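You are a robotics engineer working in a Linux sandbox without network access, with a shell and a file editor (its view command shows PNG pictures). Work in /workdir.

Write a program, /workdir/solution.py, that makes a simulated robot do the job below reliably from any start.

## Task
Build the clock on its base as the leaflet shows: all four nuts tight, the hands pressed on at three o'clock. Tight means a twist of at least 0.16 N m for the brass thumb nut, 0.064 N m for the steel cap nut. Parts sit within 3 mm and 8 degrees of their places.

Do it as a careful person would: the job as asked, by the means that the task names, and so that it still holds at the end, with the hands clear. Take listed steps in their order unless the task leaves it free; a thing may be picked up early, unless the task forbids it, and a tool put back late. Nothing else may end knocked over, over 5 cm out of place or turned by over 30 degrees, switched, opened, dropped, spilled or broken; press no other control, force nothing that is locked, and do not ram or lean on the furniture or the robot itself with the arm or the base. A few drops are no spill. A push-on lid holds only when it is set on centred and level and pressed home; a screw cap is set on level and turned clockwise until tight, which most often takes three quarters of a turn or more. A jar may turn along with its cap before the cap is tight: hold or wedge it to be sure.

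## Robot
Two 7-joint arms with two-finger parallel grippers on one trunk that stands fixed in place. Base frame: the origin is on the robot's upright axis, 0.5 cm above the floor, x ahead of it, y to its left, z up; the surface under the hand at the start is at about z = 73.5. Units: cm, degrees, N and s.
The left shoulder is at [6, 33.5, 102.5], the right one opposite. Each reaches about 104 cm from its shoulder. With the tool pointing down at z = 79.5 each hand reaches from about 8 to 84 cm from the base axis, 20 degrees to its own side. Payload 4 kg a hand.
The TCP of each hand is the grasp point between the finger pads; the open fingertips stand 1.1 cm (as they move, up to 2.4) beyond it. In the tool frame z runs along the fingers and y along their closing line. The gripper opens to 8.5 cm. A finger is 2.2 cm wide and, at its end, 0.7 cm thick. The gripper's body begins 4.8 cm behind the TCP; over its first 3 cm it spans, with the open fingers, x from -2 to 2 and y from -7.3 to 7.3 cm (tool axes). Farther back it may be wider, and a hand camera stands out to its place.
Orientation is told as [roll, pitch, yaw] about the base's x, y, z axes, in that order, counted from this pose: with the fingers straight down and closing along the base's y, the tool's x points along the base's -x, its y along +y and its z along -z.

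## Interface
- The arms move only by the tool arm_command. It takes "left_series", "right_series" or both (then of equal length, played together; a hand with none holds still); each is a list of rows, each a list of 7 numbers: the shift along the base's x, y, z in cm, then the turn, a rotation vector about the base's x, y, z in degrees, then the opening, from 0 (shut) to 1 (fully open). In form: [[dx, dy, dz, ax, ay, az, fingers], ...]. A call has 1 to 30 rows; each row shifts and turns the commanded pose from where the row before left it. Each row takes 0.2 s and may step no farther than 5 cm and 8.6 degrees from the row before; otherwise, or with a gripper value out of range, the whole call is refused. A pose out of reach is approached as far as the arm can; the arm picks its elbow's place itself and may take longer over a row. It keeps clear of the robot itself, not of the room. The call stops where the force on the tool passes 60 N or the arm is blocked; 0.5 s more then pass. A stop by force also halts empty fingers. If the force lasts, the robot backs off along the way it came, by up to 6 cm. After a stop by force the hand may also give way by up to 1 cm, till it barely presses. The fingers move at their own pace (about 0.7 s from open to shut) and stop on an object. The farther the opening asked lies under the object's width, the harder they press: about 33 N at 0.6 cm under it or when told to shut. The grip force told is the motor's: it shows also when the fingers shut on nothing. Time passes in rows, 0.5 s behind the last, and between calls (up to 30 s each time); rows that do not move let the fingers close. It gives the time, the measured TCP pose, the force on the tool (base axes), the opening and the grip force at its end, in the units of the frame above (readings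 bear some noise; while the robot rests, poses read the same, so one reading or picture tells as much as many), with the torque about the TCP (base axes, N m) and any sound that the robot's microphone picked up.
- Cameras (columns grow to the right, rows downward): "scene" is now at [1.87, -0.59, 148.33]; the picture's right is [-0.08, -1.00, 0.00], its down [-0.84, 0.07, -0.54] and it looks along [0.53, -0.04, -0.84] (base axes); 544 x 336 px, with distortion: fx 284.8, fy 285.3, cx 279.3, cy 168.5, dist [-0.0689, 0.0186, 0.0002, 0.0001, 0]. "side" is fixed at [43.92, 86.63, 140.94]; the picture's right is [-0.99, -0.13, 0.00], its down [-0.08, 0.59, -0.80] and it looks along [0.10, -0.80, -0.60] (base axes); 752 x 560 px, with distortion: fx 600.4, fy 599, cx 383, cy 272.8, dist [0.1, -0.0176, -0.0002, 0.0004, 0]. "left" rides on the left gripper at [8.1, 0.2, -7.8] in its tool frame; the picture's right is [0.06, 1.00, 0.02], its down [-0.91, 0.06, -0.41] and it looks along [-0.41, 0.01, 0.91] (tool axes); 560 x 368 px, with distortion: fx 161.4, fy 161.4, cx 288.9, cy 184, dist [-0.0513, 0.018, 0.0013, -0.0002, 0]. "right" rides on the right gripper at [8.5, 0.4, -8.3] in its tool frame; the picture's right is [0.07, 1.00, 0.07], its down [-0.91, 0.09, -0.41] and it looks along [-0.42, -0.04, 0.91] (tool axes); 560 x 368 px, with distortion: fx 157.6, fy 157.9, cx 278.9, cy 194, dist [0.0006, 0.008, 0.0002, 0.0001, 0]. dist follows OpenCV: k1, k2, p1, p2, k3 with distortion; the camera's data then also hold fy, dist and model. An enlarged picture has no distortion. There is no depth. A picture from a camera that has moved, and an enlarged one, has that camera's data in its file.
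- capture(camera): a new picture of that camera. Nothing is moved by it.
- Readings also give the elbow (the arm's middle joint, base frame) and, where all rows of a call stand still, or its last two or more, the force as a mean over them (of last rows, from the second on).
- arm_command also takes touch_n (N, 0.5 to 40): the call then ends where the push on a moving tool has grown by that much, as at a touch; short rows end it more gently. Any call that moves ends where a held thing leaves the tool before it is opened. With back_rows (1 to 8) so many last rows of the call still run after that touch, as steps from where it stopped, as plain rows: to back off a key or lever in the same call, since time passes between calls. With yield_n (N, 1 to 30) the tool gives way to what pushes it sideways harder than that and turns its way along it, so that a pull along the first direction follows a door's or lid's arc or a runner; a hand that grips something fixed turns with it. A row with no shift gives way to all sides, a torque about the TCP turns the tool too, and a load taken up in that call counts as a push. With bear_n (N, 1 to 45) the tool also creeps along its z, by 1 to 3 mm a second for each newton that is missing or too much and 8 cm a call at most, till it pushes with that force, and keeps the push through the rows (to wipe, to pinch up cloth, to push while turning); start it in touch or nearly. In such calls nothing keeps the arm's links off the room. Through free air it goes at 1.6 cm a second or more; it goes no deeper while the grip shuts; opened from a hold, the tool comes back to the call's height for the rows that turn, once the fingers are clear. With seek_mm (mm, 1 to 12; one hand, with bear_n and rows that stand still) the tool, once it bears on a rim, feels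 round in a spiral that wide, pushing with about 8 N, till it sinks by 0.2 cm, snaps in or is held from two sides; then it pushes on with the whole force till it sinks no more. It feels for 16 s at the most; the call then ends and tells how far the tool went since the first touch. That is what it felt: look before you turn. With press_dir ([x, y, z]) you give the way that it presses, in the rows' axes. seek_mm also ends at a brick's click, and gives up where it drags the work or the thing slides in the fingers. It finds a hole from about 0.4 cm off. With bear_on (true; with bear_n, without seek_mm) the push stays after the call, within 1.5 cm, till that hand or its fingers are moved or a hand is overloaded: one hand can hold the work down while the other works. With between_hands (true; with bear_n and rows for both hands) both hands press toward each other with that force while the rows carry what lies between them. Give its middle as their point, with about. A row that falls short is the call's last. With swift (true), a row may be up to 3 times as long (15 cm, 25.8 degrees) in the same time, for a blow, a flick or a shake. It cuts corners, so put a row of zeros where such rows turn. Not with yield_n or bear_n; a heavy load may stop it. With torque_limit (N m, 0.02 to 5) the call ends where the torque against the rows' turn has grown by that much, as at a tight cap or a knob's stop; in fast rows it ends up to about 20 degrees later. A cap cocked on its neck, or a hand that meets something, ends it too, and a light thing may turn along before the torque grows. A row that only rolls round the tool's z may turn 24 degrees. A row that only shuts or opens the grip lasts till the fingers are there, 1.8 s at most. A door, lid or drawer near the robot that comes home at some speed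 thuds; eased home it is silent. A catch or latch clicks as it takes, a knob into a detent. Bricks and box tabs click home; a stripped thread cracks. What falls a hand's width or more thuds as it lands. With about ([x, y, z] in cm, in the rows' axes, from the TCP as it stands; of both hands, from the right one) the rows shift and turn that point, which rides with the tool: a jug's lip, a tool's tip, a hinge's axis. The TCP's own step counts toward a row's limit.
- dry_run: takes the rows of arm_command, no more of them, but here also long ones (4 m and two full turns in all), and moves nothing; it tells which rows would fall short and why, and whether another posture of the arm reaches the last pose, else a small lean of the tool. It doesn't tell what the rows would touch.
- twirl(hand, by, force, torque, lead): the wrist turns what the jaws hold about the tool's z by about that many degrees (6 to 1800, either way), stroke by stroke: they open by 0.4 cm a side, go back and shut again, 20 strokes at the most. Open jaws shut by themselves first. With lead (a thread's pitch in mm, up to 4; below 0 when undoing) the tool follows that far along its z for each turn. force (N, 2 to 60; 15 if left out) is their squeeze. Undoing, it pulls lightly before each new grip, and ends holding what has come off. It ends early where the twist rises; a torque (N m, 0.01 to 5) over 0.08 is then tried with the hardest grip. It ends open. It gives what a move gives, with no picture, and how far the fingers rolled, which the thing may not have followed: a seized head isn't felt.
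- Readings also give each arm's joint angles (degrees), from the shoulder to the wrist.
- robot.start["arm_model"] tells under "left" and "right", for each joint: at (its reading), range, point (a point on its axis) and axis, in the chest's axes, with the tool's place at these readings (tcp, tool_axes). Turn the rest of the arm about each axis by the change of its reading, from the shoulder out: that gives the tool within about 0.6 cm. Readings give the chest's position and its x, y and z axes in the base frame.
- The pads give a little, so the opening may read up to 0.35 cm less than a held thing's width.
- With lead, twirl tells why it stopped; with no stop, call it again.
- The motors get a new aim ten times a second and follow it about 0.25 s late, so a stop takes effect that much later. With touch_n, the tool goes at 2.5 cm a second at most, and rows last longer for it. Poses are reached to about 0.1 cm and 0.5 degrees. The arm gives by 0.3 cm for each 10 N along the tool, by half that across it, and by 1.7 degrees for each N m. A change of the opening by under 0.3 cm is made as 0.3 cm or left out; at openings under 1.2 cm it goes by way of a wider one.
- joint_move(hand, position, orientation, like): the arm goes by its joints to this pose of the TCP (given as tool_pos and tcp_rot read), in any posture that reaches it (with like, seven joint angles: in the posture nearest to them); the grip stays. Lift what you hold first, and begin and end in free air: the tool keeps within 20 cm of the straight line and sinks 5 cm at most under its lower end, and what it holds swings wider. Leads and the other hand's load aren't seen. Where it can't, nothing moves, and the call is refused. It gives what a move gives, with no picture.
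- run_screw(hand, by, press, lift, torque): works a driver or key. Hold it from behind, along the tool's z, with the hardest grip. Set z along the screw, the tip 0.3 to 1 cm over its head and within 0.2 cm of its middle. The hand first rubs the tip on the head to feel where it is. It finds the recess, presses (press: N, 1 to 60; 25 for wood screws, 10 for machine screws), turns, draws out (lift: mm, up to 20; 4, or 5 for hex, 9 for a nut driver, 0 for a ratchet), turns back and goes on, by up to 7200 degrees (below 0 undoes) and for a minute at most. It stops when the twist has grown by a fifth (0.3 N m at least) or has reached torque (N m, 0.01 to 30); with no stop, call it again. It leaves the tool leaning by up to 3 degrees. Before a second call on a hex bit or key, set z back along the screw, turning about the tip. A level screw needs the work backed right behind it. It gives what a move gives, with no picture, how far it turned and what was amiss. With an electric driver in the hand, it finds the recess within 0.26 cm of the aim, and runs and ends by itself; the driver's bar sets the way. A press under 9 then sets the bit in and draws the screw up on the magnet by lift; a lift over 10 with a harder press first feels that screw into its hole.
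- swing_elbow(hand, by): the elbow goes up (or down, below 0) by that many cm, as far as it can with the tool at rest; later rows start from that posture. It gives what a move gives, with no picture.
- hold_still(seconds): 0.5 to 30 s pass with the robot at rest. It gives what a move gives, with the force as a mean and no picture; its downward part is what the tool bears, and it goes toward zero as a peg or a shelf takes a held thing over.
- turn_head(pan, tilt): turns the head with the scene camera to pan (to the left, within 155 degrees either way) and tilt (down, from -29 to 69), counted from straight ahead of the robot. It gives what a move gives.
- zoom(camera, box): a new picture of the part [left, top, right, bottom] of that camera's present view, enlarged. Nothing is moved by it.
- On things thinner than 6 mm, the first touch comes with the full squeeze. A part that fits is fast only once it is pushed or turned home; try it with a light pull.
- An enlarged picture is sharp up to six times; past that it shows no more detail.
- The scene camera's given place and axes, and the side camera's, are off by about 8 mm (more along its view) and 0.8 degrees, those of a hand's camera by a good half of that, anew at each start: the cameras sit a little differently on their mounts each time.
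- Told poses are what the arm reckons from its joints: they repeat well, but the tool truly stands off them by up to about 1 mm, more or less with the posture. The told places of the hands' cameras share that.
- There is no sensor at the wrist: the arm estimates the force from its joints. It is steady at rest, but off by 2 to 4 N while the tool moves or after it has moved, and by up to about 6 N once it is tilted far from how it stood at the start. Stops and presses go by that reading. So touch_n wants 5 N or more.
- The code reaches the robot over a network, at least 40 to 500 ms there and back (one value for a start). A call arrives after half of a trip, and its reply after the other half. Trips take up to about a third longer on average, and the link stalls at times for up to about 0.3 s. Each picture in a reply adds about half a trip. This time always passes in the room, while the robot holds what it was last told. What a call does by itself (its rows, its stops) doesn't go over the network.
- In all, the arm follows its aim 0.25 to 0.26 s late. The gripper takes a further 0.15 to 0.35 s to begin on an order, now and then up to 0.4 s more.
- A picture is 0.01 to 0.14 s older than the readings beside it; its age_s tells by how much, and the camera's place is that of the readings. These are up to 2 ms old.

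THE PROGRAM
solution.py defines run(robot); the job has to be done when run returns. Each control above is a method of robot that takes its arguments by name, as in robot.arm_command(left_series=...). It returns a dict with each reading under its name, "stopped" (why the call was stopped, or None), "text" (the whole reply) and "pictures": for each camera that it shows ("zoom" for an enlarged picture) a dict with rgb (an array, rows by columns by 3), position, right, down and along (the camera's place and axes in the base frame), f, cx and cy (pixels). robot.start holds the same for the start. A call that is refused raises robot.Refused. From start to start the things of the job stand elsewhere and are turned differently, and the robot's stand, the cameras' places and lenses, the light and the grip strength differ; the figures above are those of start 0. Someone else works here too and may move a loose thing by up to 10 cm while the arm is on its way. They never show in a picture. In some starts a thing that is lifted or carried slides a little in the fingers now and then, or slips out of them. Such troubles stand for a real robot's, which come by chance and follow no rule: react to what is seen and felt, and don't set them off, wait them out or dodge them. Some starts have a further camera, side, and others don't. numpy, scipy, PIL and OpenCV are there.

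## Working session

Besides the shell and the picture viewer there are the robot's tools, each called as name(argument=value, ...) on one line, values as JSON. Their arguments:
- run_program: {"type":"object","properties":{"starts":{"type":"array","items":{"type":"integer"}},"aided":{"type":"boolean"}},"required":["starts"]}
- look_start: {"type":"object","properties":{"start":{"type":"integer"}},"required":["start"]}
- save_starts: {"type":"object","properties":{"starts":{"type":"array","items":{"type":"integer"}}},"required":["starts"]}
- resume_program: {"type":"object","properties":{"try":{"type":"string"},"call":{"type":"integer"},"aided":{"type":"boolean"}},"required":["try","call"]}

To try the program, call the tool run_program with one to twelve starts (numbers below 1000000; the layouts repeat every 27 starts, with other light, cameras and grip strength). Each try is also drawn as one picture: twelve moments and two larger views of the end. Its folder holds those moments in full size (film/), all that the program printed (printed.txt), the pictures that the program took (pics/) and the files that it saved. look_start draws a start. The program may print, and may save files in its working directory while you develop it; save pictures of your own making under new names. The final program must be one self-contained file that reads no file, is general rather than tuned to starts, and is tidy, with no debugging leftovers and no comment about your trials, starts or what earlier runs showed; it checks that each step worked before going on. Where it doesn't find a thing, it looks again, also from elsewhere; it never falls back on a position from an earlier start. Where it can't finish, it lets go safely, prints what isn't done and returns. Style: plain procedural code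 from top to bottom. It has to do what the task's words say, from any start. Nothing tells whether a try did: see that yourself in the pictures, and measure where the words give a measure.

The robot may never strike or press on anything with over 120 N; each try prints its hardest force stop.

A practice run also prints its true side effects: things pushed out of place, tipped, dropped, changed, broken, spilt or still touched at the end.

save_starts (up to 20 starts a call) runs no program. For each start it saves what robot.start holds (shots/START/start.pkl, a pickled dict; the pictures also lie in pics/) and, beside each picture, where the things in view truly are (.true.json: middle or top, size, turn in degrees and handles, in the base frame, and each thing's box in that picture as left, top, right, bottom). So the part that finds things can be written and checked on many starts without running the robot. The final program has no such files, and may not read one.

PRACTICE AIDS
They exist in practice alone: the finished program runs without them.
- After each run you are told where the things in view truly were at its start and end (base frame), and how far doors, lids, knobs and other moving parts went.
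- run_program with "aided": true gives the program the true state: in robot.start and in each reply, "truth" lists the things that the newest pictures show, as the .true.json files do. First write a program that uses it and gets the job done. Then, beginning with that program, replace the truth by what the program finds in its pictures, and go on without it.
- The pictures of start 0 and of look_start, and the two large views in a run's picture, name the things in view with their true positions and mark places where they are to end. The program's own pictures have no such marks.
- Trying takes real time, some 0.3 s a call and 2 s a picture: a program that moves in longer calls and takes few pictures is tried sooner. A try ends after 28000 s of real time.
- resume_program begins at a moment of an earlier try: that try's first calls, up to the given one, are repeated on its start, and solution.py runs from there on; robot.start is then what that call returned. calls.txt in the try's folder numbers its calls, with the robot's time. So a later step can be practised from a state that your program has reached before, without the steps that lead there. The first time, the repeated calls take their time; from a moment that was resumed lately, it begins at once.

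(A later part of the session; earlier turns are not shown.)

```bash
cd /workdir && cat src/00_head.py src/05_geometry.py src/07_kit.py src/10_motion.py src/15_room.py
```

```text
from collections import namedtuple
from functools import lru_cache
from itertools import product
from types import SimpleNamespace

import cv2
import numpy as np
from numpy.linalg import norm
from scipy.optimize import least_squares
from scipy.spatial import ConvexHull
from scipy.spatial.distance import cdist
from scipy.spatial.transform import Rotation

UP = np.array([0.0, 0.0, 1.0])
LEVEL = np.eye(3)
STILL = [0.0] * 6
TOOL_DOWN = np.diag([-1.0, 1.0, -1.0])
SIDE = {'left': 1, 'right': -1}
SHOULDER = {hand: np.array([6.0, 33.3 * side, 102.5]) for hand, side in SIDE.items()}
UPPER_ARM, FOREARM, WRIST, WIDEST = 42.07, 31.43, 30.95, 8.5


# ---------------------------------------------------------------- geometry

def about_z(deg):
    c, s = np.cos(np.radians(deg)), np.sin(np.radians(deg))
    return np.array([[c, -s, 0], [s, c, 0], [0, 0, 1.0]])


def rodrigues(vector):
    return cv2.Rodrigues(np.asarray(vector, float))[0]


def wrap(deg):
    return (deg + 180) % 360 - 180


def bearing(vector):
    return np.degrees(np.arctan2(vector[1], vector[0]))


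def lean_of(axes):
    return np.degrees(np.arccos(np.clip(axes[2, 2], -1, 1)))


def chain(first, second):
    """A pose is (position, axes as columns); this gives `second`, told in the frame `first`, in the outer frame."""
    return first[0] + first[1] @ second[0], first[1] @ second[1]


def inverse(pose):
    return -pose[1].T @ pose[0], pose[1].T


def shifted(pose, shift):
    return pose[0] + shift, pose[1]


def turned(pose, deg):
    return pose[0], about_z(deg) @ pose[1]


def upright(pose):
    return pose[0], about_z(bearing(pose[1][:, 0]))


def placed(pose, points):
    return np.asarray(points, float) @ pose[1].T + pose[0]


def circle(radius, z, count=24, middle=(0, 0)):
    """Points on a level circle, each followed by its tangent."""
    a = (np.arange(count) + 0.5) * 2 * np.pi / count
    return np.column_stack([middle[0] + radius * np.cos(a), middle[1] + radius * np.sin(a), np.full(count, z),
                            -np.sin(a), np.cos(a), np.zeros(count)])


def line(a, b, count):
    a, b = np.array(a, float), np.array(b, float)
    along = (np.arange(count)[:, None] + 0.5) / count
    return np.hstack([a + (b - a) * along, np.tile((b - a) / norm(b - a), (count, 1))])


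def mirrored(corners, z, step):
    """Points on a level polyline and on its mirror image across the x axis."""
    half = np.vstack([line((*a, z), (*b, z), max(1, round(norm(np.subtract(a, b)) / step)))
                      for a, b in zip(corners, corners[1:])])
    return np.vstack([half, half * [1, -1, 1, 1, -1, 1]])


def rectangle(x, y, z, step):
    return mirrored([(x, 0), (x, y), (-x, y), (-x, 0)], z, step)


def grid(middle, half_x, half_y, step):
    """Level points round a middle, as rows by columns by 3."""
    x, y = np.meshgrid(*[np.arange(-half, half + 1e-6, step) for half in (half_x, half_y)], indexing='ij')
    return np.stack([x, y, 0 * x], -1) + middle


# ---------------------------------------------------------------- the kit (cm)

COLOURS = ['brass', 'copper', 'steel', 'black', 'hole', 'pale', 'not_brass', 'not_black', 'not_pale']
BORE = 0.335


def shape(edges, drums=(), turns=(0,), **patches):
    """What a thing looks like: sharp edges, upright cylinders (x, y, radius, bottom, top) and coloured points.

    `turns` are the directions to try when looking for it; the first colour is its main one."""
    return SimpleNamespace(edges=np.vstack(edges), drums=np.array(drums, float).reshape(-1, 5), turns=turns,
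                           patches=[(8 + COLOURS.index(name), np.vstack(points)[:, :3])
                                    for name, points in patches.items()])


def wheel_shape(height, level, inner, metal):
    edges = [circle(BORE, height, 32), circle(0.62, height - 0.06, 32), circle(0.78, level + 0.13, 16),
             circle(inner, level, 64), circle(inner + 0.38, level, 23)]
    return shape(edges, [(0, 0, 0.62, level + 0.13, height - 0.06)], **{metal: [circle(inner + 0.18, level)]},
                 hole=[circle(0.1, height, 4)])


def hand_shape(neck, wide, half_width, tip):
    blade = [(0.8, 0.22), (neck, 0.15), (wide, half_width), (tip, 0)]
    inside = [circle(0.55, 0.9, 8), line((0.8, 0, 0.1), (tip - 0.4, 0, 0.1), 16),
              circle(0.6 * half_width, 0.1, 6, (wide + 0.1, 0))]
    beside = [(1.8, 0.6), (neck, 0.55), (wide, half_width + 0.35), (tip + 0.6, 0.05)]
    return shape([circle(BORE, 0.9), circle(0.75, 0.85, 32), mirrored(blade, 0.15, 0.15)], [(0, 0, 0.75, 0, 0.85)],
                 range(0, 360, 4), black=inside, not_black=[mirrored(beside, 0.1, 0.3)])


def leaflet_border(inset):
    """The A3 leaflet stands on its long edge and leans back along x."""
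    border = rectangle(14.85 - inset, 21 - inset, 0, 1.5) + [14.85, 0, 0, 0, 0, 0]
    return (border.reshape(-1, 3) @ rodrigues([0, np.radians(62), 0])).reshape(-1, 6)


# Pins of the base: x, y, tip, shoulder, radius under the shoulder. x points to three o'clock, y to twelve.
PINS = {
    'centre': (0, 0, 12.55, 2.45, 0.45), 'barrel': (-4.45, 0, 5.3, 2.4, 0.45), 'third': (3.64, 0, 7.5, 4.4, 0.45),
    'escape': (6.9, 0, 7.5, 4.95, 0.45), 'anchor': (9.9, 0, 7.5, 5.85, 0.45), 'bell': (-10.5, 5.0, 8.2, 6.3, 0.58),
    'three': (11.8, 0, 9.5, 7.55, 0.58), 'nine': (-11.8, 0, 9.5, 7.55, 0.58),
    'one': (3.3, 5.7, 8.87, 7.9, 0.47), 'five': (3.3, -5.7, 8.87, 7.9, 0.47),
    'seven': (-3.3, -5.7, 8.87, 7.9, 0.47), 'eleven': (-3.3, 5.7, 8.87, 7.9, 0.47),
}
PLATE = 2.25
PITCH = 0.1
POINTERS = ('anchor', 'hour hand', 'minute hand')
TWIST = {'thumb nut': 0.24, 'cap nut': 0.14}
ANCHOR_ARM = [(-0.15, 0.66), (0.21, 2.34), (1.3, 2.32), (1.54, 1.86), (0.59, 1.9), (0.41, 0.52)]

# Each shape has its origin at the foot of its axis.
SHAPES = {
    'base': shape([rectangle(13.3, 7.55, PLATE, 0.6)],
                  [(x, y, r, PLATE, shoulder) for x, y, _, shoulder, r in PINS.values() if shoulder > 3],
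                  range(0, 180, 4), brass=[rectangle(12.6, 6.9, PLATE, 2), rectangle(8, 3, PLATE, 3)],
                  not_brass=[rectangle(14, 8.2, 2, 2)]),
    'leaflet': shape([leaflet_border(0)], (), range(-40, 41, 2), pale=[leaflet_border(0.4)],
                     not_pale=[leaflet_border(-1.5)]),
    'pin': shape([circle(0.19, 0), circle(0.295, -0.11)], [(0, 0, 0.295, -0.7, -0.11)]),
    'barrel': shape([circle(BORE, 2, 48), circle(2.27, 2), circle(2.39, 2), circle(2.63, 2, 32),
                     circle(2.71, 1.92, 32), circle(3.55, 0.35, 29), circle(3.85, 0.3, 29)],
                    [(0, 0, 2.71, 0.35, 1.92)], brass=[circle(1.2, 2), circle(2, 2)], hole=[circle(0.1, 2, 4)]),
    'centre wheel': wheel_shape(4.0, 2.6, 2.38, 'brass'),
    'third wheel': wheel_shape(2.6, 1.24, 1.97, 'copper'),
    'escape wheel': wheel_shape(2.4, 1.21, 1.29, 'steel'),
    'anchor': shape([circle(BORE, 1.5), circle(0.65, 1.45, 32), mirrored(ANCHOR_ARM, 0.3, 0.12)],
                    [(0, 0, 0.65, 0, 1.45)], range(0, 360, 6),
                    black=[circle(0.45, 1.4, 6), mirrored([(0, 0.6), (0.3, 2.1), (1.3, 2.1)], 0.2, 0.25)],
                    not_black=[mirrored([(1.1, 0.9), (1.1, 1.4)], 0.2, 0.2),
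                               mirrored([(-0.6, 1.2), (-0.2, 2.8), (1.6, 2.8)], 0.2, 0.4)]),
    'bell': shape([circle(0.35, 2.1, 48), circle(2.1, 1.55, 32), circle(2.4, 0.75, 32)], [(0, 0, 2.4, 0, 0.75)],
                  steel=[circle(0.7, 2.05, 8), circle(1.3, 1.8, 12)], hole=[circle(0.1, 2.1, 4)]),
    'bridge': shape([rectangle(13.1, 1.1, 0.5, 0.5)] + [circle(BORE, 0.5, 24, (x, 0)) for x in (-11.8, 0, 11.8)],
                    (), range(0, 180, 2), brass=[rectangle(12.7, 0.65, 0.5, 1.5)],
                    not_brass=[rectangle(13.9, 1.9, 0.3, 1.5)]),
    'thumb nut': shape([circle(BORE, 1.1), circle(1.1, 1.1, 48)], [(0, 0, 1.1, 0, 1.1)],
                       brass=[circle(0.75, 1.1, 12)], not_brass=[circle(1.55, 0.5)], hole=[circle(0.1, 1.1, 4)]),
    'hour wheel': shape([circle(BORE, 1.6, 32), circle(0.7, 1.6), circle(0.75, 1.55), circle(1.56, 0.3, 47)],
                        [(0, 0, 0.75, 0.3, 1.55)], brass=[circle(1.25, 0.3)], hole=[circle(0.1, 1.6, 4)]),
    'dial': shape([circle(7.82, 1.5, 96), circle(5.33, 1.5, 72)], pale=[circle(5.7, 1.5), circle(7.4, 1.5)],
                  not_pale=[circle(4.4, 1.5), circle(8.7, 1.5)]),
    'hour hand': hand_shape(3.1, 3.7, 0.62, 5.05),
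    'minute hand': hand_shape(4.5, 5.35, 0.38, 7.15),
    'cap nut': shape([circle(0.65, 1.4, 40), circle(0.9, 1.11, 32)], [(0, 0, 0.9, 0, 1.11)],
                     steel=[circle(0.1, 1.4, 4), circle(0.4, 1.4, 6)]),
}
SMALL_PARTS = ['barrel', 'centre wheel', 'third wheel', 'hour wheel', 'minute hand', 'hour hand', 'anchor',
               'thumb nut', 'escape wheel', 'bell', 'cap nut']

# A part's height, its width where it is gripped, and how far the fingers reach down from its top.
GRIPS = {
    'barrel': (2.0, 5.45, 1.3), 'centre wheel': (4.0, 1.25, 1.0), 'third wheel': (2.6, 1.25, 1.0),
    'escape wheel': (2.4, 1.25, 0.95), 'anchor': (1.5, 1.25, 1.0), 'bell': (2.1, 4.8, 1.9), 'bridge': (0.5, 2.2, 0.75),
    'thumb nut': (1.1, 2.2, 0.85), 'hour wheel': (1.6, 1.5, 1.05), 'dial': (1.5, 2.5, 0.9),
    'hour hand': (0.9, 1.5, 0.62), 'minute hand': (0.9, 1.5, 0.62), 'cap nut': (1.4, 1.8, 1.1),
}

# The leaflet's steps: the part, its pin and direction, the height of its foot when it is home and when it meets
# the pin, and how far it may slide home by itself.
Step = namedtuple('Step', 'kind pin direction home entry fall')
STEPS = [
    Step('barrel', 'barrel', 0, 2.35, 5.3, 2.1), Step('centre wheel', 'centre', 0, 2.43, 12.55, 2.1),
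    Step('third wheel', 'third', 0, 4.43, 7.5, 2.1), Step('escape wheel', 'escape', 0, 4.95, 7.5, 1.4),
    Step('anchor', 'anchor', 180, 5.85, 7.5, 0.7), Step('bell', 'bell', 0, 4.4, 6.3, 1.4),
    Step('bridge', 'centre', 0, 7.57, 9.5, 0.7), Step('thumb nut', 'three', 0, 8.07, 9.5, 0),
    Step('thumb nut', 'nine', 0, 8.07, 9.5, 0), Step('thumb nut', 'bell', 0, 6.5, 8.2, 0),
    Step('hour wheel', 'centre', 0, 8.07, 12.55, 2.1), Step('dial', 'centre', 0, 7.9, 8.95, 0),
    Step('hour hand', 'centre', 0, 9.75, 12.55, 0), Step('minute hand', 'centre', 90, 10.65, 12.55, 0),
    Step('cap nut', 'centre', 0, 11.55, 12.55, 0),
]


class GiveUp(Exception):
    """The job cannot go on."""


# ---------------------------------------------------------------- arms

def tool_axes(heading, tilt, roll=0.0):
    """Tool axes as columns: the camera's side faces `heading`, and the fingers lean that way by `tilt`."""
    lean = rodrigues([0, -np.radians(tilt), 0]) @ rodrigues([np.radians(roll), 0, 0])
    return about_z(heading) @ lean @ np.diag([1.0, -1, -1])


def azimuth(hand, p):
    return bearing(np.asarray(p)[:2] - SHOULDER[hand][:2])


def tool_angles(hand, p, axes):
    """Heading, tilt and roll, with the heading counted on the side that the wrist can turn through."""
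    heading, pitch, roll = Rotation.from_matrix(axes @ np.diag([1.0, -1, -1])).as_euler('ZYX', degrees=True)
    ahead = azimuth(hand, p - WRIST * axes[:, 2])
    return np.array([ahead + wrap(heading - ahead), -pitch, roll])


def posture(hand, p, axes):
    """Elbow-up joint angles for a tool pose, and the wrist's distance from the shoulder."""
    z = axes[:, 2]
    wrist = p - WRIST * z - SHOULDER[hand]
    span = norm(wrist)
    d = np.clip(span, UPPER_ARM - FOREARM + 0.1, UPPER_ARM + FOREARM - 0.01)
    turn = np.arctan2(wrist[1], wrist[0])
    rise = np.arcsin(wrist[2] / span) + np.arccos((UPPER_ARM ** 2 + d * d - FOREARM ** 2) / (2 * UPPER_ARM * d))
    bend = np.arccos((d * d - UPPER_ARM ** 2 - FOREARM ** 2) / (2 * UPPER_ARM * FOREARM))
    plane = about_z(np.degrees(turn)) @ rodrigues([0, np.pi / 2 - rise + bend, 0])
    m = plane.T @ axes @ np.diag([-1.0, -1, 1])
    side = SIDE[hand]
    joints = [-side * turn, np.pi / 2 - rise, 0, bend, side * np.arctan2(m[1, 2], m[0, 2]),
              np.arccos(np.clip(m[2, 2], -1, 1)), side * np.arctan2(m[2, 1], -m[2, 0])]
    return np.degrees(joints), span


def strain(hand, p, axes):
    """How awkward a tool pose is for the arm; infinite where it is out of reach."""
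    q, span = posture(hand, p, axes)
    if not 29 < span < 72.6 or not 14 < q[5] < 112 or abs(q[4]) > 125 or abs(q[6]) > 165 or abs(q[0]) > 120:
        return np.inf
    over = [(span - 69) / 4, (38 - span) / 8, (28 - q[5]) / 12, (abs(q[4]) - 80) / 40, (abs(q[6]) - 100) / 60]
    return sum(max(0.0, x) ** 2 for x in over)


def tool(job, hand):
    turn = Rotation.from_euler('xyz', job.reading[hand + '_tcp_rot'], degrees=True).as_matrix()
    return np.array(job.reading[hand + '_tool_pos'], float), turn @ TOOL_DOWN


def send(job, hand, steps, **options):
    """Plays rows of shifts and turns at the present opening; tells why they stopped, if they did."""
    rows = [[float(x) for x in step] + [float(job.opening[hand] / WIDEST)] for step in steps]
    for first in range(0, len(rows), 30):
        job.reading = job.robot.arm_command(**{hand + '_series': rows[first:first + 30]}, **options)
        job.heard += ''.join(row for row in job.reading['text'].splitlines() if row.startswith('heard'))
        if job.reading['stopped'] or 'out of reach' in job.reading['text']:
            return job.reading['stopped'] or 'out of reach'
    return None


def grip(job, hand, opening):
    job.opening[hand] = min(opening, WIDEST)
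    send(job, hand, [STILL])
    return job.reading[hand + '_opening']


def path(hand, start, goal, pace=4.5):
    """Tool poses, a row apart, that lead from one pose to another while the wrist goes straight over the table."""
    first, last = tool_angles(hand, *start), tool_angles(hand, *goal)

    def at(part):
        axes = tool_axes(*(first + part * (last - first)))
        swing = WRIST * (axes - (1 - part) * start[1] - part * goal[1])[:, 2] * [1, 1, 0]
        return start[0] + part * (goal[0] - start[0]) + swing, axes

    length = 10 * norm(np.diff([at(part)[0] for part in np.linspace(0, 1, 11)], axis=0), axis=1).max()
    count = int(max(length / pace, norm(last - first) / 8)) + 1
    return [at(k / count) for k in range(1, count + 1)]


def rows_through(poses):
    return [[*(b[0] - a[0]), *Rotation.from_matrix(b[1] @ a[1].T).as_rotvec(degrees=True)]
            for a, b in zip(poses, poses[1:])]


def move(job, hand, *goals, pace=4.5, **options):
    poses = [tool(job, hand)]
    for goal in goals:
        poses += path(hand, poses[-1], goal, pace)
    return send(job, hand, rows_through(poses) + [STILL], **options)


def lift(job, hand, height, pace=1.5, **options):
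    """Moves the tool straight up, or down below zero."""
    count = int(abs(height) / pace) + 1
    return send(job, hand, [[0, 0, height / count, 0, 0, 0]] * count + [STILL], **options)


def joint_move(job, hand, p, axes):
    turn = Rotation.from_matrix(axes @ TOOL_DOWN).as_euler('xyz', degrees=True)
    job.reading = job.robot.joint_move(hand=hand, position=p.tolist(), orientation=turn.tolist(),
                                       like=posture(hand, p, axes)[0].tolist())


def park_pose(hand):
    return SHOULDER[hand] + about_z(72 * SIDE[hand]) @ [44, 0, 4], tool_axes(50 * SIDE[hand], 0)


# ---------------------------------------------------------------- keeping clear

def fingertip(opening):
    """How far the fingertips stand beyond the TCP."""
    return np.sqrt(5.715 ** 2 - (opening / 2 - 0.55) ** 2) - 3.265


def gripper_solids(opening):
    """Corners of convex solids that cover the gripper's +y half: pad, two links, palm, body and camera."""
    gap, tip = opening / 2 - 0.05, fingertip(opening) + 0.05
    sections = [
        (-1.15, 1.15, [(gap, tip), (gap + 0.8, tip), (gap + 1.45, tip - 0.6), (gap + 1.45, tip - 4), (gap, tip - 4)]),
        (-1.8, 1.8, [(gap, tip - 3.6), (gap + 3.1, tip - 4.4), (6.5 + gap / 3.5, -6.5 - gap / 2), (gap, tip - 5.2)]),
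        (-2, 2, [(gap, tip - 4.3), (gap + 1.4, tip - 4.3), (2, -7.5), (0.6, -7.5)]),
        (-2, 2, [(-1, -4.8), (2.2, -4.8), (4.2, -8), (-1, -8)]),
        (-5.5, 4, [(-4, -8), (4.2, -8), (4.2, -WRIST), (-4, -WRIST)]),
        (4, 10.5, [(-4, -7.5), (4.5, -7.5), (4.5, -14), (-4, -14)])]
    return [np.array([(x, y, z) for y, z in corners for x in ends]) for *ends, corners in sections]


@lru_cache
def gripper_faces(opening):
    """The planes of these solids, scaled so that those farther from the fingertips ask for more room."""
    return [np.unique(ConvexHull(corners).equations.round(4), axis=0) / scale
            for corners, scale in zip(gripper_solids(opening), (1, 2, 2, 2, 4, 4))]


def room(points, pose, opening):
    """How far the gripper at this pose keeps from the points."""
    local = placed(inverse(pose), points)
    local[:, 1] = abs(local[:, 1])
    local = local[(local[:, 1] < 10) & (abs(local[:, 0] - 2.5) < 12)]
    return min((faces[:, :3] @ local.T + faces[:, 3:]).max(0).min(initial=1.0) for faces in gripper_faces(opening))


def crowding(gap):
    return np.inf if gap < 0.08 else 4 * max(0.0, 0.6 - gap) ** 2


def bulk(kind, pose):
    return placed(pose, np.vstack([SHAPES[kind].edges[::2, :3], SHAPES[kind].patches[0][1]]))


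def obstacles(job, without=None):
    """Points on the leaflet, the clock as built so far and the loose parts."""
    clock = [circle(r if z <= shoulder else 0.3, z, 6, (x, y))[:, :3] for x, y, tip, shoulder, r in PINS.values()
             for z in (shoulder - 1.5, *np.linspace(shoulder, tip, int(tip - shoulder) + 2))]
    clock += [grid(PLATE * UP, 14.5, 8.75, 1.25).reshape(-1, 3)] + [bulk(*fitted) for fitted in job.fitted]
    loose = [bulk(part.kind, part.pose) for part in job.loose if part is not without]
    return np.vstack([job.leaflet, placed(job.base, np.vstack(clock))] + loose)


def aloft(job, pose, load=np.zeros((1, 3))):
    """The tool pose raised until the fingers and their load (points in the tool's axes) pass over the clock."""
    hang = max(2.7, -(load @ pose[1][2]).min())
    return shifted(pose, UP * max(0.0, job.base[0][2] + 14.2 + hang - pose[0][2]))


def drawn_in(hand, pose, by):
    away = (pose[0] - SHOULDER[hand]) * [1, 1, 0]
    return shifted(pose, -away / norm(away) * np.clip(norm(away) - 42, 0, by))


def route_trouble(job, hand, stations, load):
    """Above zero where the way through these poses is out of reach or comes near the leaflet."""
    trouble = 0.0
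    for pose in (pose for a, b in zip(stations, stations[1:]) for pose in path(hand, a, b, 3)):
        gap = min(room(job.leaflet, pose, WIDEST), cdist(placed(pose, load), job.leaflet).min(initial=9) / 6)
        trouble += max(0.0, 0.6 - gap) + 0.3 * np.isinf(strain(hand, *pose))
    return trouble


def travel(job, hand, goal, load=np.zeros((1, 3))):
    """Takes the tool up, and over to above the goal; the other hand makes way first."""
    if job.at_work not in (None, hand):
        park(job)
    job.at_work = hand
    start, end = aloft(job, tool(job, hand), load), aloft(job, goal, load)
    routes = [[start, end]] + [[start, *(shifted(drawn_in(hand, pose, by), UP * rise) for pose in (start, end)), end]
                               for rise in (0, 14) for by in (8, 16, 26, 40)]
    if route_trouble(job, hand, routes[0], load) > 0:
        routes.sort(key=lambda route: route_trouble(job, hand, route, load))
    if move(job, hand, *routes[0]) == 'out of reach':
        joint_move(job, hand, *end)


def park(job):
    if job.at_work:
        travel(job, job.at_work, park_pose(job.at_work))
        job.at_work = None
```

```bash
cd /workdir && cat src/20_vision.py src/30_base.py
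```

```text
# ---------------------------------------------------------------- pictures

def make_view(picture, mount, fingers=()):
    """A picture with its camera's data; `fingers` are sets of corners of solids that hide what is behind them."""
    u, _, vt = np.linalg.svd(np.column_stack([picture['right'], picture['down'], picture['along']]))
    view = mounted(SimpleNamespace(
        rgb=picture['rgb'], told=(np.array(picture['position'], float), u @ vt), dist=picture.get('dist'),
        focal=np.array([picture['f'], picture.get('fy', picture['f'])]),
        middle=np.array([picture['cx'], picture['cy']]), size=np.array(picture['rgb'].shape[1::-1]), layers={}), mount)
    view.clear = np.ones(view.rgb.shape[:2], np.float32)
    for corners in fingers:
        cv2.fillConvexPoly(view.clear, cv2.convexHull(project(view, corners).round().astype(np.int32)), 0)
    view.gx, view.gy = gradients(view.rgb, view.clear, 1.0)
    return view


def gradients(rgb, clear, blur):
    soft = cv2.GaussianBlur(np.sqrt(rgb.astype(np.float32) + 4), (0, 0), blur)
    return [cv2.Sobel(soft, cv2.CV_32F, *order) * clear[..., None] / 8 for order in ((1, 0), (0, 1))]


def mounted(view, mount):
    """The view with its camera shifted and turned, in the camera's own axes, from where it is told to be."""
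    origin, axes = chain(view.told, (mount[:3], rodrigues(mount[3:])))
    return SimpleNamespace(**{**vars(view), 'origin': origin, 'axes': axes})


def project(view, points):
    local = (np.asarray(points, float) - view.origin) @ view.axes
    xy = local[..., :2] / np.maximum(local[..., 2:], 0.5)
    if view.dist is not None:
        k1, k2, p1, p2, k3 = view.dist
        r2 = np.minimum((xy * xy).sum(-1, keepdims=True), 8)
        xy = xy * (1 + r2 * (k1 + r2 * (k2 + r2 * k3)) + 2 * (xy @ [[p2], [p1]])) + r2 * [p2, p1]
    return xy * view.focal + view.middle


def sight(view, pixels):
    """Unit rays through pixels."""
    xy = (np.asarray(pixels, float) - view.middle) / view.focal
    if view.dist is not None:
        xy = cv2.undistortPointsIter(xy.reshape(-1, 1, 2), LEVEL, np.array(view.dist, float), None, None,
                                     (cv2.TERM_CRITERIA_COUNT, 30, 0)).reshape(xy.shape)
    rays = np.concatenate([xy, np.ones_like(xy[..., :1])], -1) @ view.axes.T
    return rays / norm(rays, axis=-1, keepdims=True)


def at_height(view, pixels, z):
    rays = sight(view, pixels)
    return view.origin + rays * (z - view.origin[2]) / np.minimum(rays[..., 2:], -0.05)


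def pixels_per_cm(view, point):
    return view.focal[0] / max(1.0, (point - view.origin) @ view.axes[:, 2])


def sample(image, pixels):
    pixels = np.asarray(pixels, np.float32)
    values = cv2.remap(image, pixels.reshape(-1, pixels.shape[-2], 2), None, cv2.INTER_LINEAR)
    return values.reshape(pixels.shape[:-1] + image.shape[2:])


def outline(view, form, pose):
    """The edges of a shape that the camera can see, as points with their tangents."""
    eye = (view.origin - pose[0]) @ pose[1]
    edges = form.edges
    if len(form.drums):
        x, y, radius, low, high = form.drums.T
        toward = np.arctan2(eye[1] - y, eye[0] - x)
        half = np.arccos(radius / np.maximum(np.hypot(eye[0] - x, eye[1] - y), radius))
        sides = [np.column_stack([x + radius * np.cos(a), y + radius * np.sin(a), low + (high - low) * k,
                                  0 * x, 0 * x, 1 + 0 * x])[half > 1.2]
                 for a in (toward - half, toward + half) for k in (0.2, 0.4, 0.6, 0.8)]
        edges = np.vstack([edges] + sides)
        start, ray = edges[:, None, :3], (eye - edges[:, :3])[:, None]
        offset = start[..., :2] - form.drums[:, :2]
        ends = np.sort([(z - start[..., 2]) / ray[..., 2] for z in (low + 0.01, high - 0.01)], axis=0)
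        nearest = -(offset * ray[..., :2]).sum(-1) / ((ray[..., :2] ** 2).sum(-1) + 1e-9)
        nearest = np.clip(nearest, np.maximum(ends[0], 0), ends[1])
        hidden = (ends[1] > 0) & (norm(offset + nearest[..., None] * ray[..., :2], axis=-1) < radius - 0.01)
        edges = edges[~hidden.any(1)]
    return np.hstack([placed(pose, edges[:, :3]), edges[:, 3:] @ pose[1].T])


def edge_pixels(view, edges):
    """Where edge points fall in the picture, and their normals there."""
    pixels = project(view, edges[:, :3])
    along = project(view, edges[:, :3] + 0.01 * edges[:, 3:]) - pixels
    return pixels, along[:, ::-1] * [1, -1] / (norm(along, axis=1, keepdims=True) + 1e-12)


def across(gx, gy, nx, ny):
    """By how much the colour changes faster across an edge than along it."""
    return np.maximum(norm(gx * nx + gy * ny, axis=-1) - norm(gx * ny - gy * nx, axis=-1), 0)


def ramp(value, low, high):
    return np.clip((value - low) / (high - low), 0, 1)


def layers_of(view, shrink):
    """Edge strength in eight directions, then how well each pixel suits each colour name."""
    if shrink not in view.layers:
        rgb, clear = [cv2.resize(image, None, fx=1 / shrink, fy=1 / shrink, interpolation=cv2.INTER_AREA)
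                      for image in (view.rgb, view.clear)]
        clear = cv2.erode(clear, np.ones((3, 3)))
        gx, gy = gradients(rgb, clear, 0.7)
        strength = np.array([across(gx, gy, float(np.cos(a)), float(np.sin(a))) for a in np.arange(8) * np.pi / 8])
        r, g, b = np.log(cv2.GaussianBlur(rgb.astype(np.float32), (0, 0), 0.6) + 6).transpose(2, 0, 1)
        light = np.maximum(r, g) - np.percentile(g[clear >= clear.max()], 60)
        yellow = ramp(g - b - 0.8 * (r - g), 0.12, 0.3)
        brass = yellow * ramp(r - g, 0.02, 0.1)
        copper = (1 - 0.7 * yellow) * ramp(r - g, 0.22, 0.34)
        steel = ramp(abs(r - b), 0.45, 0.25) * ramp(light, -1.0, -0.6)
        black = ramp(light, -0.35, -0.8)
        hole = ramp(cv2.morphologyEx(light, cv2.MORPH_BLACKHAT, np.ones((17, 17))), 0.15, 0.5)
        pale = ramp(abs(r - b), 0.6, 0.4) * ramp(r - np.percentile(r, 30), 0.25, 0.5)
        colours = np.array([brass, copper, steel, black, hole, pale, 1 - brass, 1 - black, 1 - pale]) * clear
        view.layers[shrink] = np.pad(np.concatenate([strength / (strength + 0.3), colours]),
                                     ((0, 0), (MARGIN, MARGIN), (MARGIN, MARGIN))).astype(np.float32)
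    return view.layers[shrink]


MARGIN = 90


def search(view, form, pose, reach, detail=14):
    """Slides a shape up to `reach` cm over the picture, seen at about `detail` pixels a cm; gives (score, pose)."""
    edges = outline(view, form, pose)
    middle = edges[:, :3].mean(0)
    scale = pixels_per_cm(view, middle)
    shrink = max(1, round(scale / detail))
    layers = layers_of(view, shrink)
    half = int(min(reach * scale / shrink + 1, MARGIN / 2 - 1))
    windows = np.lib.stride_tricks.sliding_window_view(layers, (2 * half + 1,) * 2, axis=(1, 2))

    def mean_of(layer, pixels):
        corner = np.round((pixels + 0.5) / shrink - 0.5).astype(int) + MARGIN - half
        column, row = np.clip(corner, 0, np.array(windows.shape[2:0:-1]) - 1).T
        return windows[layer, row, column].mean(0)

    pixels, normals = edge_pixels(view, edges)
    score = mean_of(np.round(np.arctan2(normals[:, 1], normals[:, 0]) * 8 / np.pi).astype(int) % 8, pixels)
    for colour, points in form.patches:
        score *= 0.2 + 0.8 * mean_of(colour, project(view, placed(pose, points)))
    row, column = np.unravel_index(score.argmax(), score.shape)
    found = at_height(view, project(view, middle) + shrink * np.array([column - half, row - half]), middle[2])
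    return float(score[row, column]), (pose[0] + found - middle, pose[1])


def scan(view, kind, cells, reach, detail=14):
    """Searches for an upright thing round each cell where its main colour shows; gives (score, pose) for each."""
    form = SHAPES[kind]
    colour, points = form.patches[0]
    size = int(2 * reach * max(pixels_per_cm(view, cell) for cell in cells)) + 1
    near = cv2.dilate(layers_of(view, 1)[colour], np.ones((size, size)))
    results = []
    for axes in map(about_z, form.turns):
        likely = sample(near, project(view, cells[:, None] + points @ axes.T) + MARGIN).mean(1) > 0.6
        results += [search(view, form, (cell, axes), reach, detail) for cell in cells[likely]]
    return results


def snap(view, edges, spread):
    """The nearest clear edge in the picture for each edge point: its pixel, normal and weight."""
    pixels, normals = edge_pixels(view, edges)
    steps = np.arange(-int(6 * spread + 2), int(6 * spread + 2) + 1) * 0.5
    probes = pixels[:, None] + steps[:, None] * normals[:, None]
    s = across(sample(view.gx, probes), sample(view.gy, probes), normals[:, None, :1], normals[:, None, 1:])
    mid = s[:, 1:-1]
    weight = (mid >= s[:, :-2]) * (mid > s[:, 2:]) * mid / (mid + 0.15) * np.exp(-0.5 * (steps[1:-1] / spread) ** 2)
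    rows, best = np.arange(len(s)), weight.argmax(1)
    a, b, c = s[rows, best], s[rows, best + 1], s[rows, best + 2]
    shift = steps[best + 1] + 0.25 * np.clip((c - a) / np.maximum(2 * b - a - c, 1e-6), -1, 1)
    return pixels + shift[:, None] * normals, normals, weight[rows, best]


def agreement(view, form, pose):
    """How well the visible part of a shape's outline lies on edges of the picture, from 0 to 1."""
    edges = outline(view, form, pose)
    seen = sample(view.clear, project(view, edges[:, :3]))
    return float((snap(view, edges, 1.5)[2] * seen).sum() / max(seen.sum(), 0.4 * len(seen)))


def nudged(pose, change, pivot):
    """The pose shifted by change[:3] and turned by change[3:] about a point of its own."""
    axes = rodrigues(change[3:]) @ pose[1]
    return pose[0] + change[:3] + (pose[1] - axes) @ pivot, axes


def refine(views, form, pose, doubt, spreads=(4, 3, 2, 1.5, 1.2)):
    """Fits a shape's pose to the edges in the views; `doubt` is how far each shift and turn may be off."""
    pivot = form.edges[:, :3].mean(0)
    change, prior = np.zeros(6), np.diag(1 / np.square(doubt))
    for spread in spreads:
        now = nudged(pose, change, pivot)
        slopes, misses, weights = [], [], []
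        for view in views:
            edges = outline(view, form, now)
            local = placed(inverse(now), edges[:, :3])
            found, normals, weight = snap(view, edges, spread)
            off = np.array([((project(view, placed(nudged(pose, change + d, pivot), local)) - found) * normals).sum(1)
                            for d in 1e-4 * np.eye(7, 6, -1)])
            slopes.append((off[1:] - off[0]).T / 1e-4)
            misses.append(off[0])
            weights.append(weight)
        slope, miss, weight, step = np.vstack(slopes), np.concatenate(misses), np.concatenate(weights), np.zeros(6)
        for _ in range(4):
            w = weight / (1 + ((miss + slope @ step) / (0.6 * spread)) ** 2)
            step = np.linalg.solve(slope.T @ (slope * w[:, None]) + prior, -slope.T @ (w * miss) - prior @ change)
        change = change + step
    pose = nudged(pose, change, pivot)
    return np.mean([agreement(view, form, pose) for view in views]), pose


def best_of(results):
    return max(results, key=lambda result: result[0], default=(0.0, None))


def lens(job, camera, pose=None):
    """A camera's whole view from where it stands now, or with the tool at a pose, to aim by."""
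    view = job.lenses[camera]
    if camera in SIDE:
        view.told = chain(pose or tool(job, camera), job.brackets[camera])
    return mounted(view, job.mounts[camera])


def in_frame(view, points):
    pixels = project(view, points)
    return ((pixels > 4) & (pixels < view.size - 4)).all(1)


def look(job, camera, box=None):
    if box is None:
        picture = job.robot.capture(camera=camera)['pictures'][camera]
    else:
        picture = job.robot.zoom(camera=camera, box=[int(round(x)) for x in box])['pictures']['zoom']
    fingers = []
    if camera in SIDE:
        solids = gripper_solids(job.reading[camera + '_opening'])[:4]
        fingers = [placed(tool(job, camera), corners * [1, side, 1]) for corners in solids for side in (-1, 1)]
    return make_view(picture, job.mounts[camera], fingers)


def look_round(job, pan, tilt):
    job.reading = job.robot.turn_head(pan=pan, tilt=tilt)
    job.lenses['scene'] = look(job, 'scene')
    return job.lenses['scene']


def look_at(job, camera, points, rim):
    """An enlarged view of these points and `rim` cm round them."""
    wide = lens(job, camera)
    pixels, margin = project(wide, points), rim * pixels_per_cm(wide, points.mean(0))
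    low, high = np.clip([pixels.min(0) - margin, pixels.max(0) + margin], 0, wide.size)
    size = wide.size * max(((high - low) / wide.size).max(), 1 / 6)
    corner = np.clip((low + high - size) / 2, 0, wide.size - size)
    return look(job, camera, [*corner, *(corner + size)] if size[0] < 0.85 * wide.size[0] else None)


def close_ups(job, camera, points, rim):
    """Fully enlarged views that between them show the points, each with the indices of its own."""
    wide = lens(job, camera)
    pixels = project(wide, points)
    todo = np.flatnonzero(in_frame(wide, points))
    while len(todo):
        first = todo[pixels[todo, 0].argmin()]
        span = np.maximum(wide.size / 6 - 2 * rim * pixels_per_cm(wide, points[first]), 1)
        corners = [pixels[first] - span * [0.01, part] for part in np.linspace(0.01, 0.99, 7)]
        group = max((todo[((pixels[todo] >= c) & (pixels[todo] <= c + span)).all(1)] for c in corners), key=len)
        yield look_at(job, camera, points[group], rim), group
        todo = np.setdiff1d(todo, group)


# ---------------------------------------------------------------- the base and the cameras' mounts

def pin_tip(base, name):
    return placed(base, PINS[name][:3])


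def sight_pins(job, hand, base, names, reach):
    """The tips of these pins that the hand's camera shows clearly, as (view, name, pixel)."""
    tips = np.array([pin_tip(base, name) for name in names]).reshape(-1, 3)
    sightings = []
    for view, group in close_ups(job, hand, tips, 0.8 + reach):
        for k in group:
            if sample(view.clear, project(view, tips[k] + circle(0.5, 0, 8)[:, :3])).min() > 0.5:
                _, pose = search(view, SHAPES['pin'], (tips[k], LEVEL), reach, 50)
                score, pose = refine([view], SHAPES['pin'], pose, [0.1, 0.1] + [1e-4] * 4, (2, 1.5, 1))
                if score > 0.4:
                    sightings.append((view, names[k], project(view, pose[0])))
    return sightings


def adjust(sightings, mount, base, mount_doubt, base_doubt):
    """The camera mount and base pose that explain the sightings best, and each sighting's miss in cm."""
    def state(x):
        return mount + x[:6], (base[0] + x[6:9], about_z(x[9]) @ base[1])

    def misses(x):
        new_mount, new_base = state(x)
        views = {id(view): mounted(view, new_mount) for view, _, _ in sightings}
        return np.array([(project(views[id(view)], pin_tip(new_base, name)) - pixel)
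                         / pixels_per_cm(view, pin_tip(base, name)) for view, name, pixel in sightings])

    doubt = np.concatenate([mount_doubt, base_doubt])
    x = np.zeros(10)
    for tolerance in (1.0, 0.2, 0.07, 0.05):
        weight = 1 / np.hypot(1, norm(misses(x), axis=1, keepdims=True) / tolerance)
        x = least_squares(lambda y: np.append(misses(y) * weight / 0.04, y / doubt), x, x_scale=doubt).x
    return *state(x), norm(misses(x), axis=1)


MOUNT_DOUBT = np.array([0.5, 0.5, 0.5, 0.012, 0.012, 0.012])


def apparent_base(view, base, reach, turns):
    """The base's pose as this view shows it, whatever the error of the camera's place."""
    _, pose = best_of(search(view, SHAPES['base'], (base[0] + UP * rise, about_z(turn) @ base[1]), reach, 5)
                      for turn in turns for rise in (-1.4, -0.7, 0, 0.7, 1.4))
    return refine([view], SHAPES['base'], pose, [1, 1, 1, 0.02, 0.02, 0.03], (3, 2, 1.5, 1.2, 1))


def mount_from(view, apparent, true):
    """The mount with which a thing that appears at one pose is seen at its true one."""
    shift, turn = chain(chain(inverse(view.told), chain(true, inverse(apparent))), (view.origin, view.axes))
    return np.append(shift, Rotation.from_matrix(turn).as_rotvec())


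def find_base(job, height):
    """The base's pose by the scene camera, though maybe the wrong way round."""
    for head in ((0, 52), (30, 50), (-30, 50)):
        view = look_round(job, *head)
        score, pose = best_of(scan(view, 'base', grid([60, 0, height], 32, 48, 8).reshape(-1, 3), 5))
        if pose:
            view = look_at(job, 'scene', bulk('base', pose), 6)
            score, pose = best_of(apparent_base(view, turned(pose, half), 4, (-3, 0, 3)) for half in (0, 180))
        if score > 0.5:
            return upright(pose)
    raise GiveUp('the base is not to be seen')


def overview(job, hand, turn, tilt):
    """Brings the hand's camera over the base; gives the base as it shows there and the sightings of its pins."""
    ahead, stations = azimuth(hand, job.base[0]), []
    for lean, out in product(range(tilt, -1, -5), range(-30, 16, 2)):
        axes = tool_axes(ahead - turn * SIDE[hand], lean)
        pose = job.base[0] + about_z(ahead) @ [out, 0, 21 - lean / 25] - axes @ job.brackets[hand][0] * [1, 1, 0], axes
        cost = strain(hand, *pose) + 9 * crowding(room(job.leaflet, pose, WIDEST))
        stations.append((cost + 0.3 * abs(out) + 0.1 * (tilt - lean), pose))
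    travel(job, hand, cheapest(stations)[1])
    view = look_at(job, hand, bulk('base', job.base), 5)
    bases = [apparent_base(view, turned(job.base, half), 4, (-3, -1.5, 0, 1.5, 3))[1] for half in job.ways_round]
    sightings = [sight_pins(job, hand, base, list(PINS), 0.3) for base in bases]
    counts = [len(found) for found in sightings]
    if np.ptp(counts) >= 3:
        job.base, job.ways_round = turned(job.base, job.ways_round[np.argmax(counts)]), (0,)
    return max(sightings, key=len) if len(job.ways_round) == 1 else []


def calibrate(job, hand):
    """Finds how the hand's camera truly sits, and the base with it, from the pins seen from five sides."""
    sightings = []
    for turn, tilt in 2 * ((-100, 5), (-45, 25), (0, 45), (45, 25), (100, 5)):
        found = overview(job, hand, turn, tilt)
        if len(found) >= 5:
            sightings.append(found)
            job.mounts[hand], job.base, misses = adjust(sum(sightings, []), np.zeros(6), job.base, MOUNT_DOUBT,
                                                        [3, 3, 3, 5])
            note('calibrate', hand, len(found), job.mounts[hand] * [1, 1, 1, 57, 57, 57], job.base[0], np.percentile(misses, [50, 90]))
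            if len(sightings) >= 5 and np.median(misses) < 0.07:
                return
    raise GiveUp(f"the {hand} hand's camera does not show the pins of the base")


def align_scene_camera(job):
    view = look_at(job, 'scene', bulk('base', job.base), 6)
    score, apparent = apparent_base(view, job.base, 4, (-2, 0, 2))
    if score > 0.5:
        job.mounts['scene'] = mount_from(view, apparent, job.base)
```

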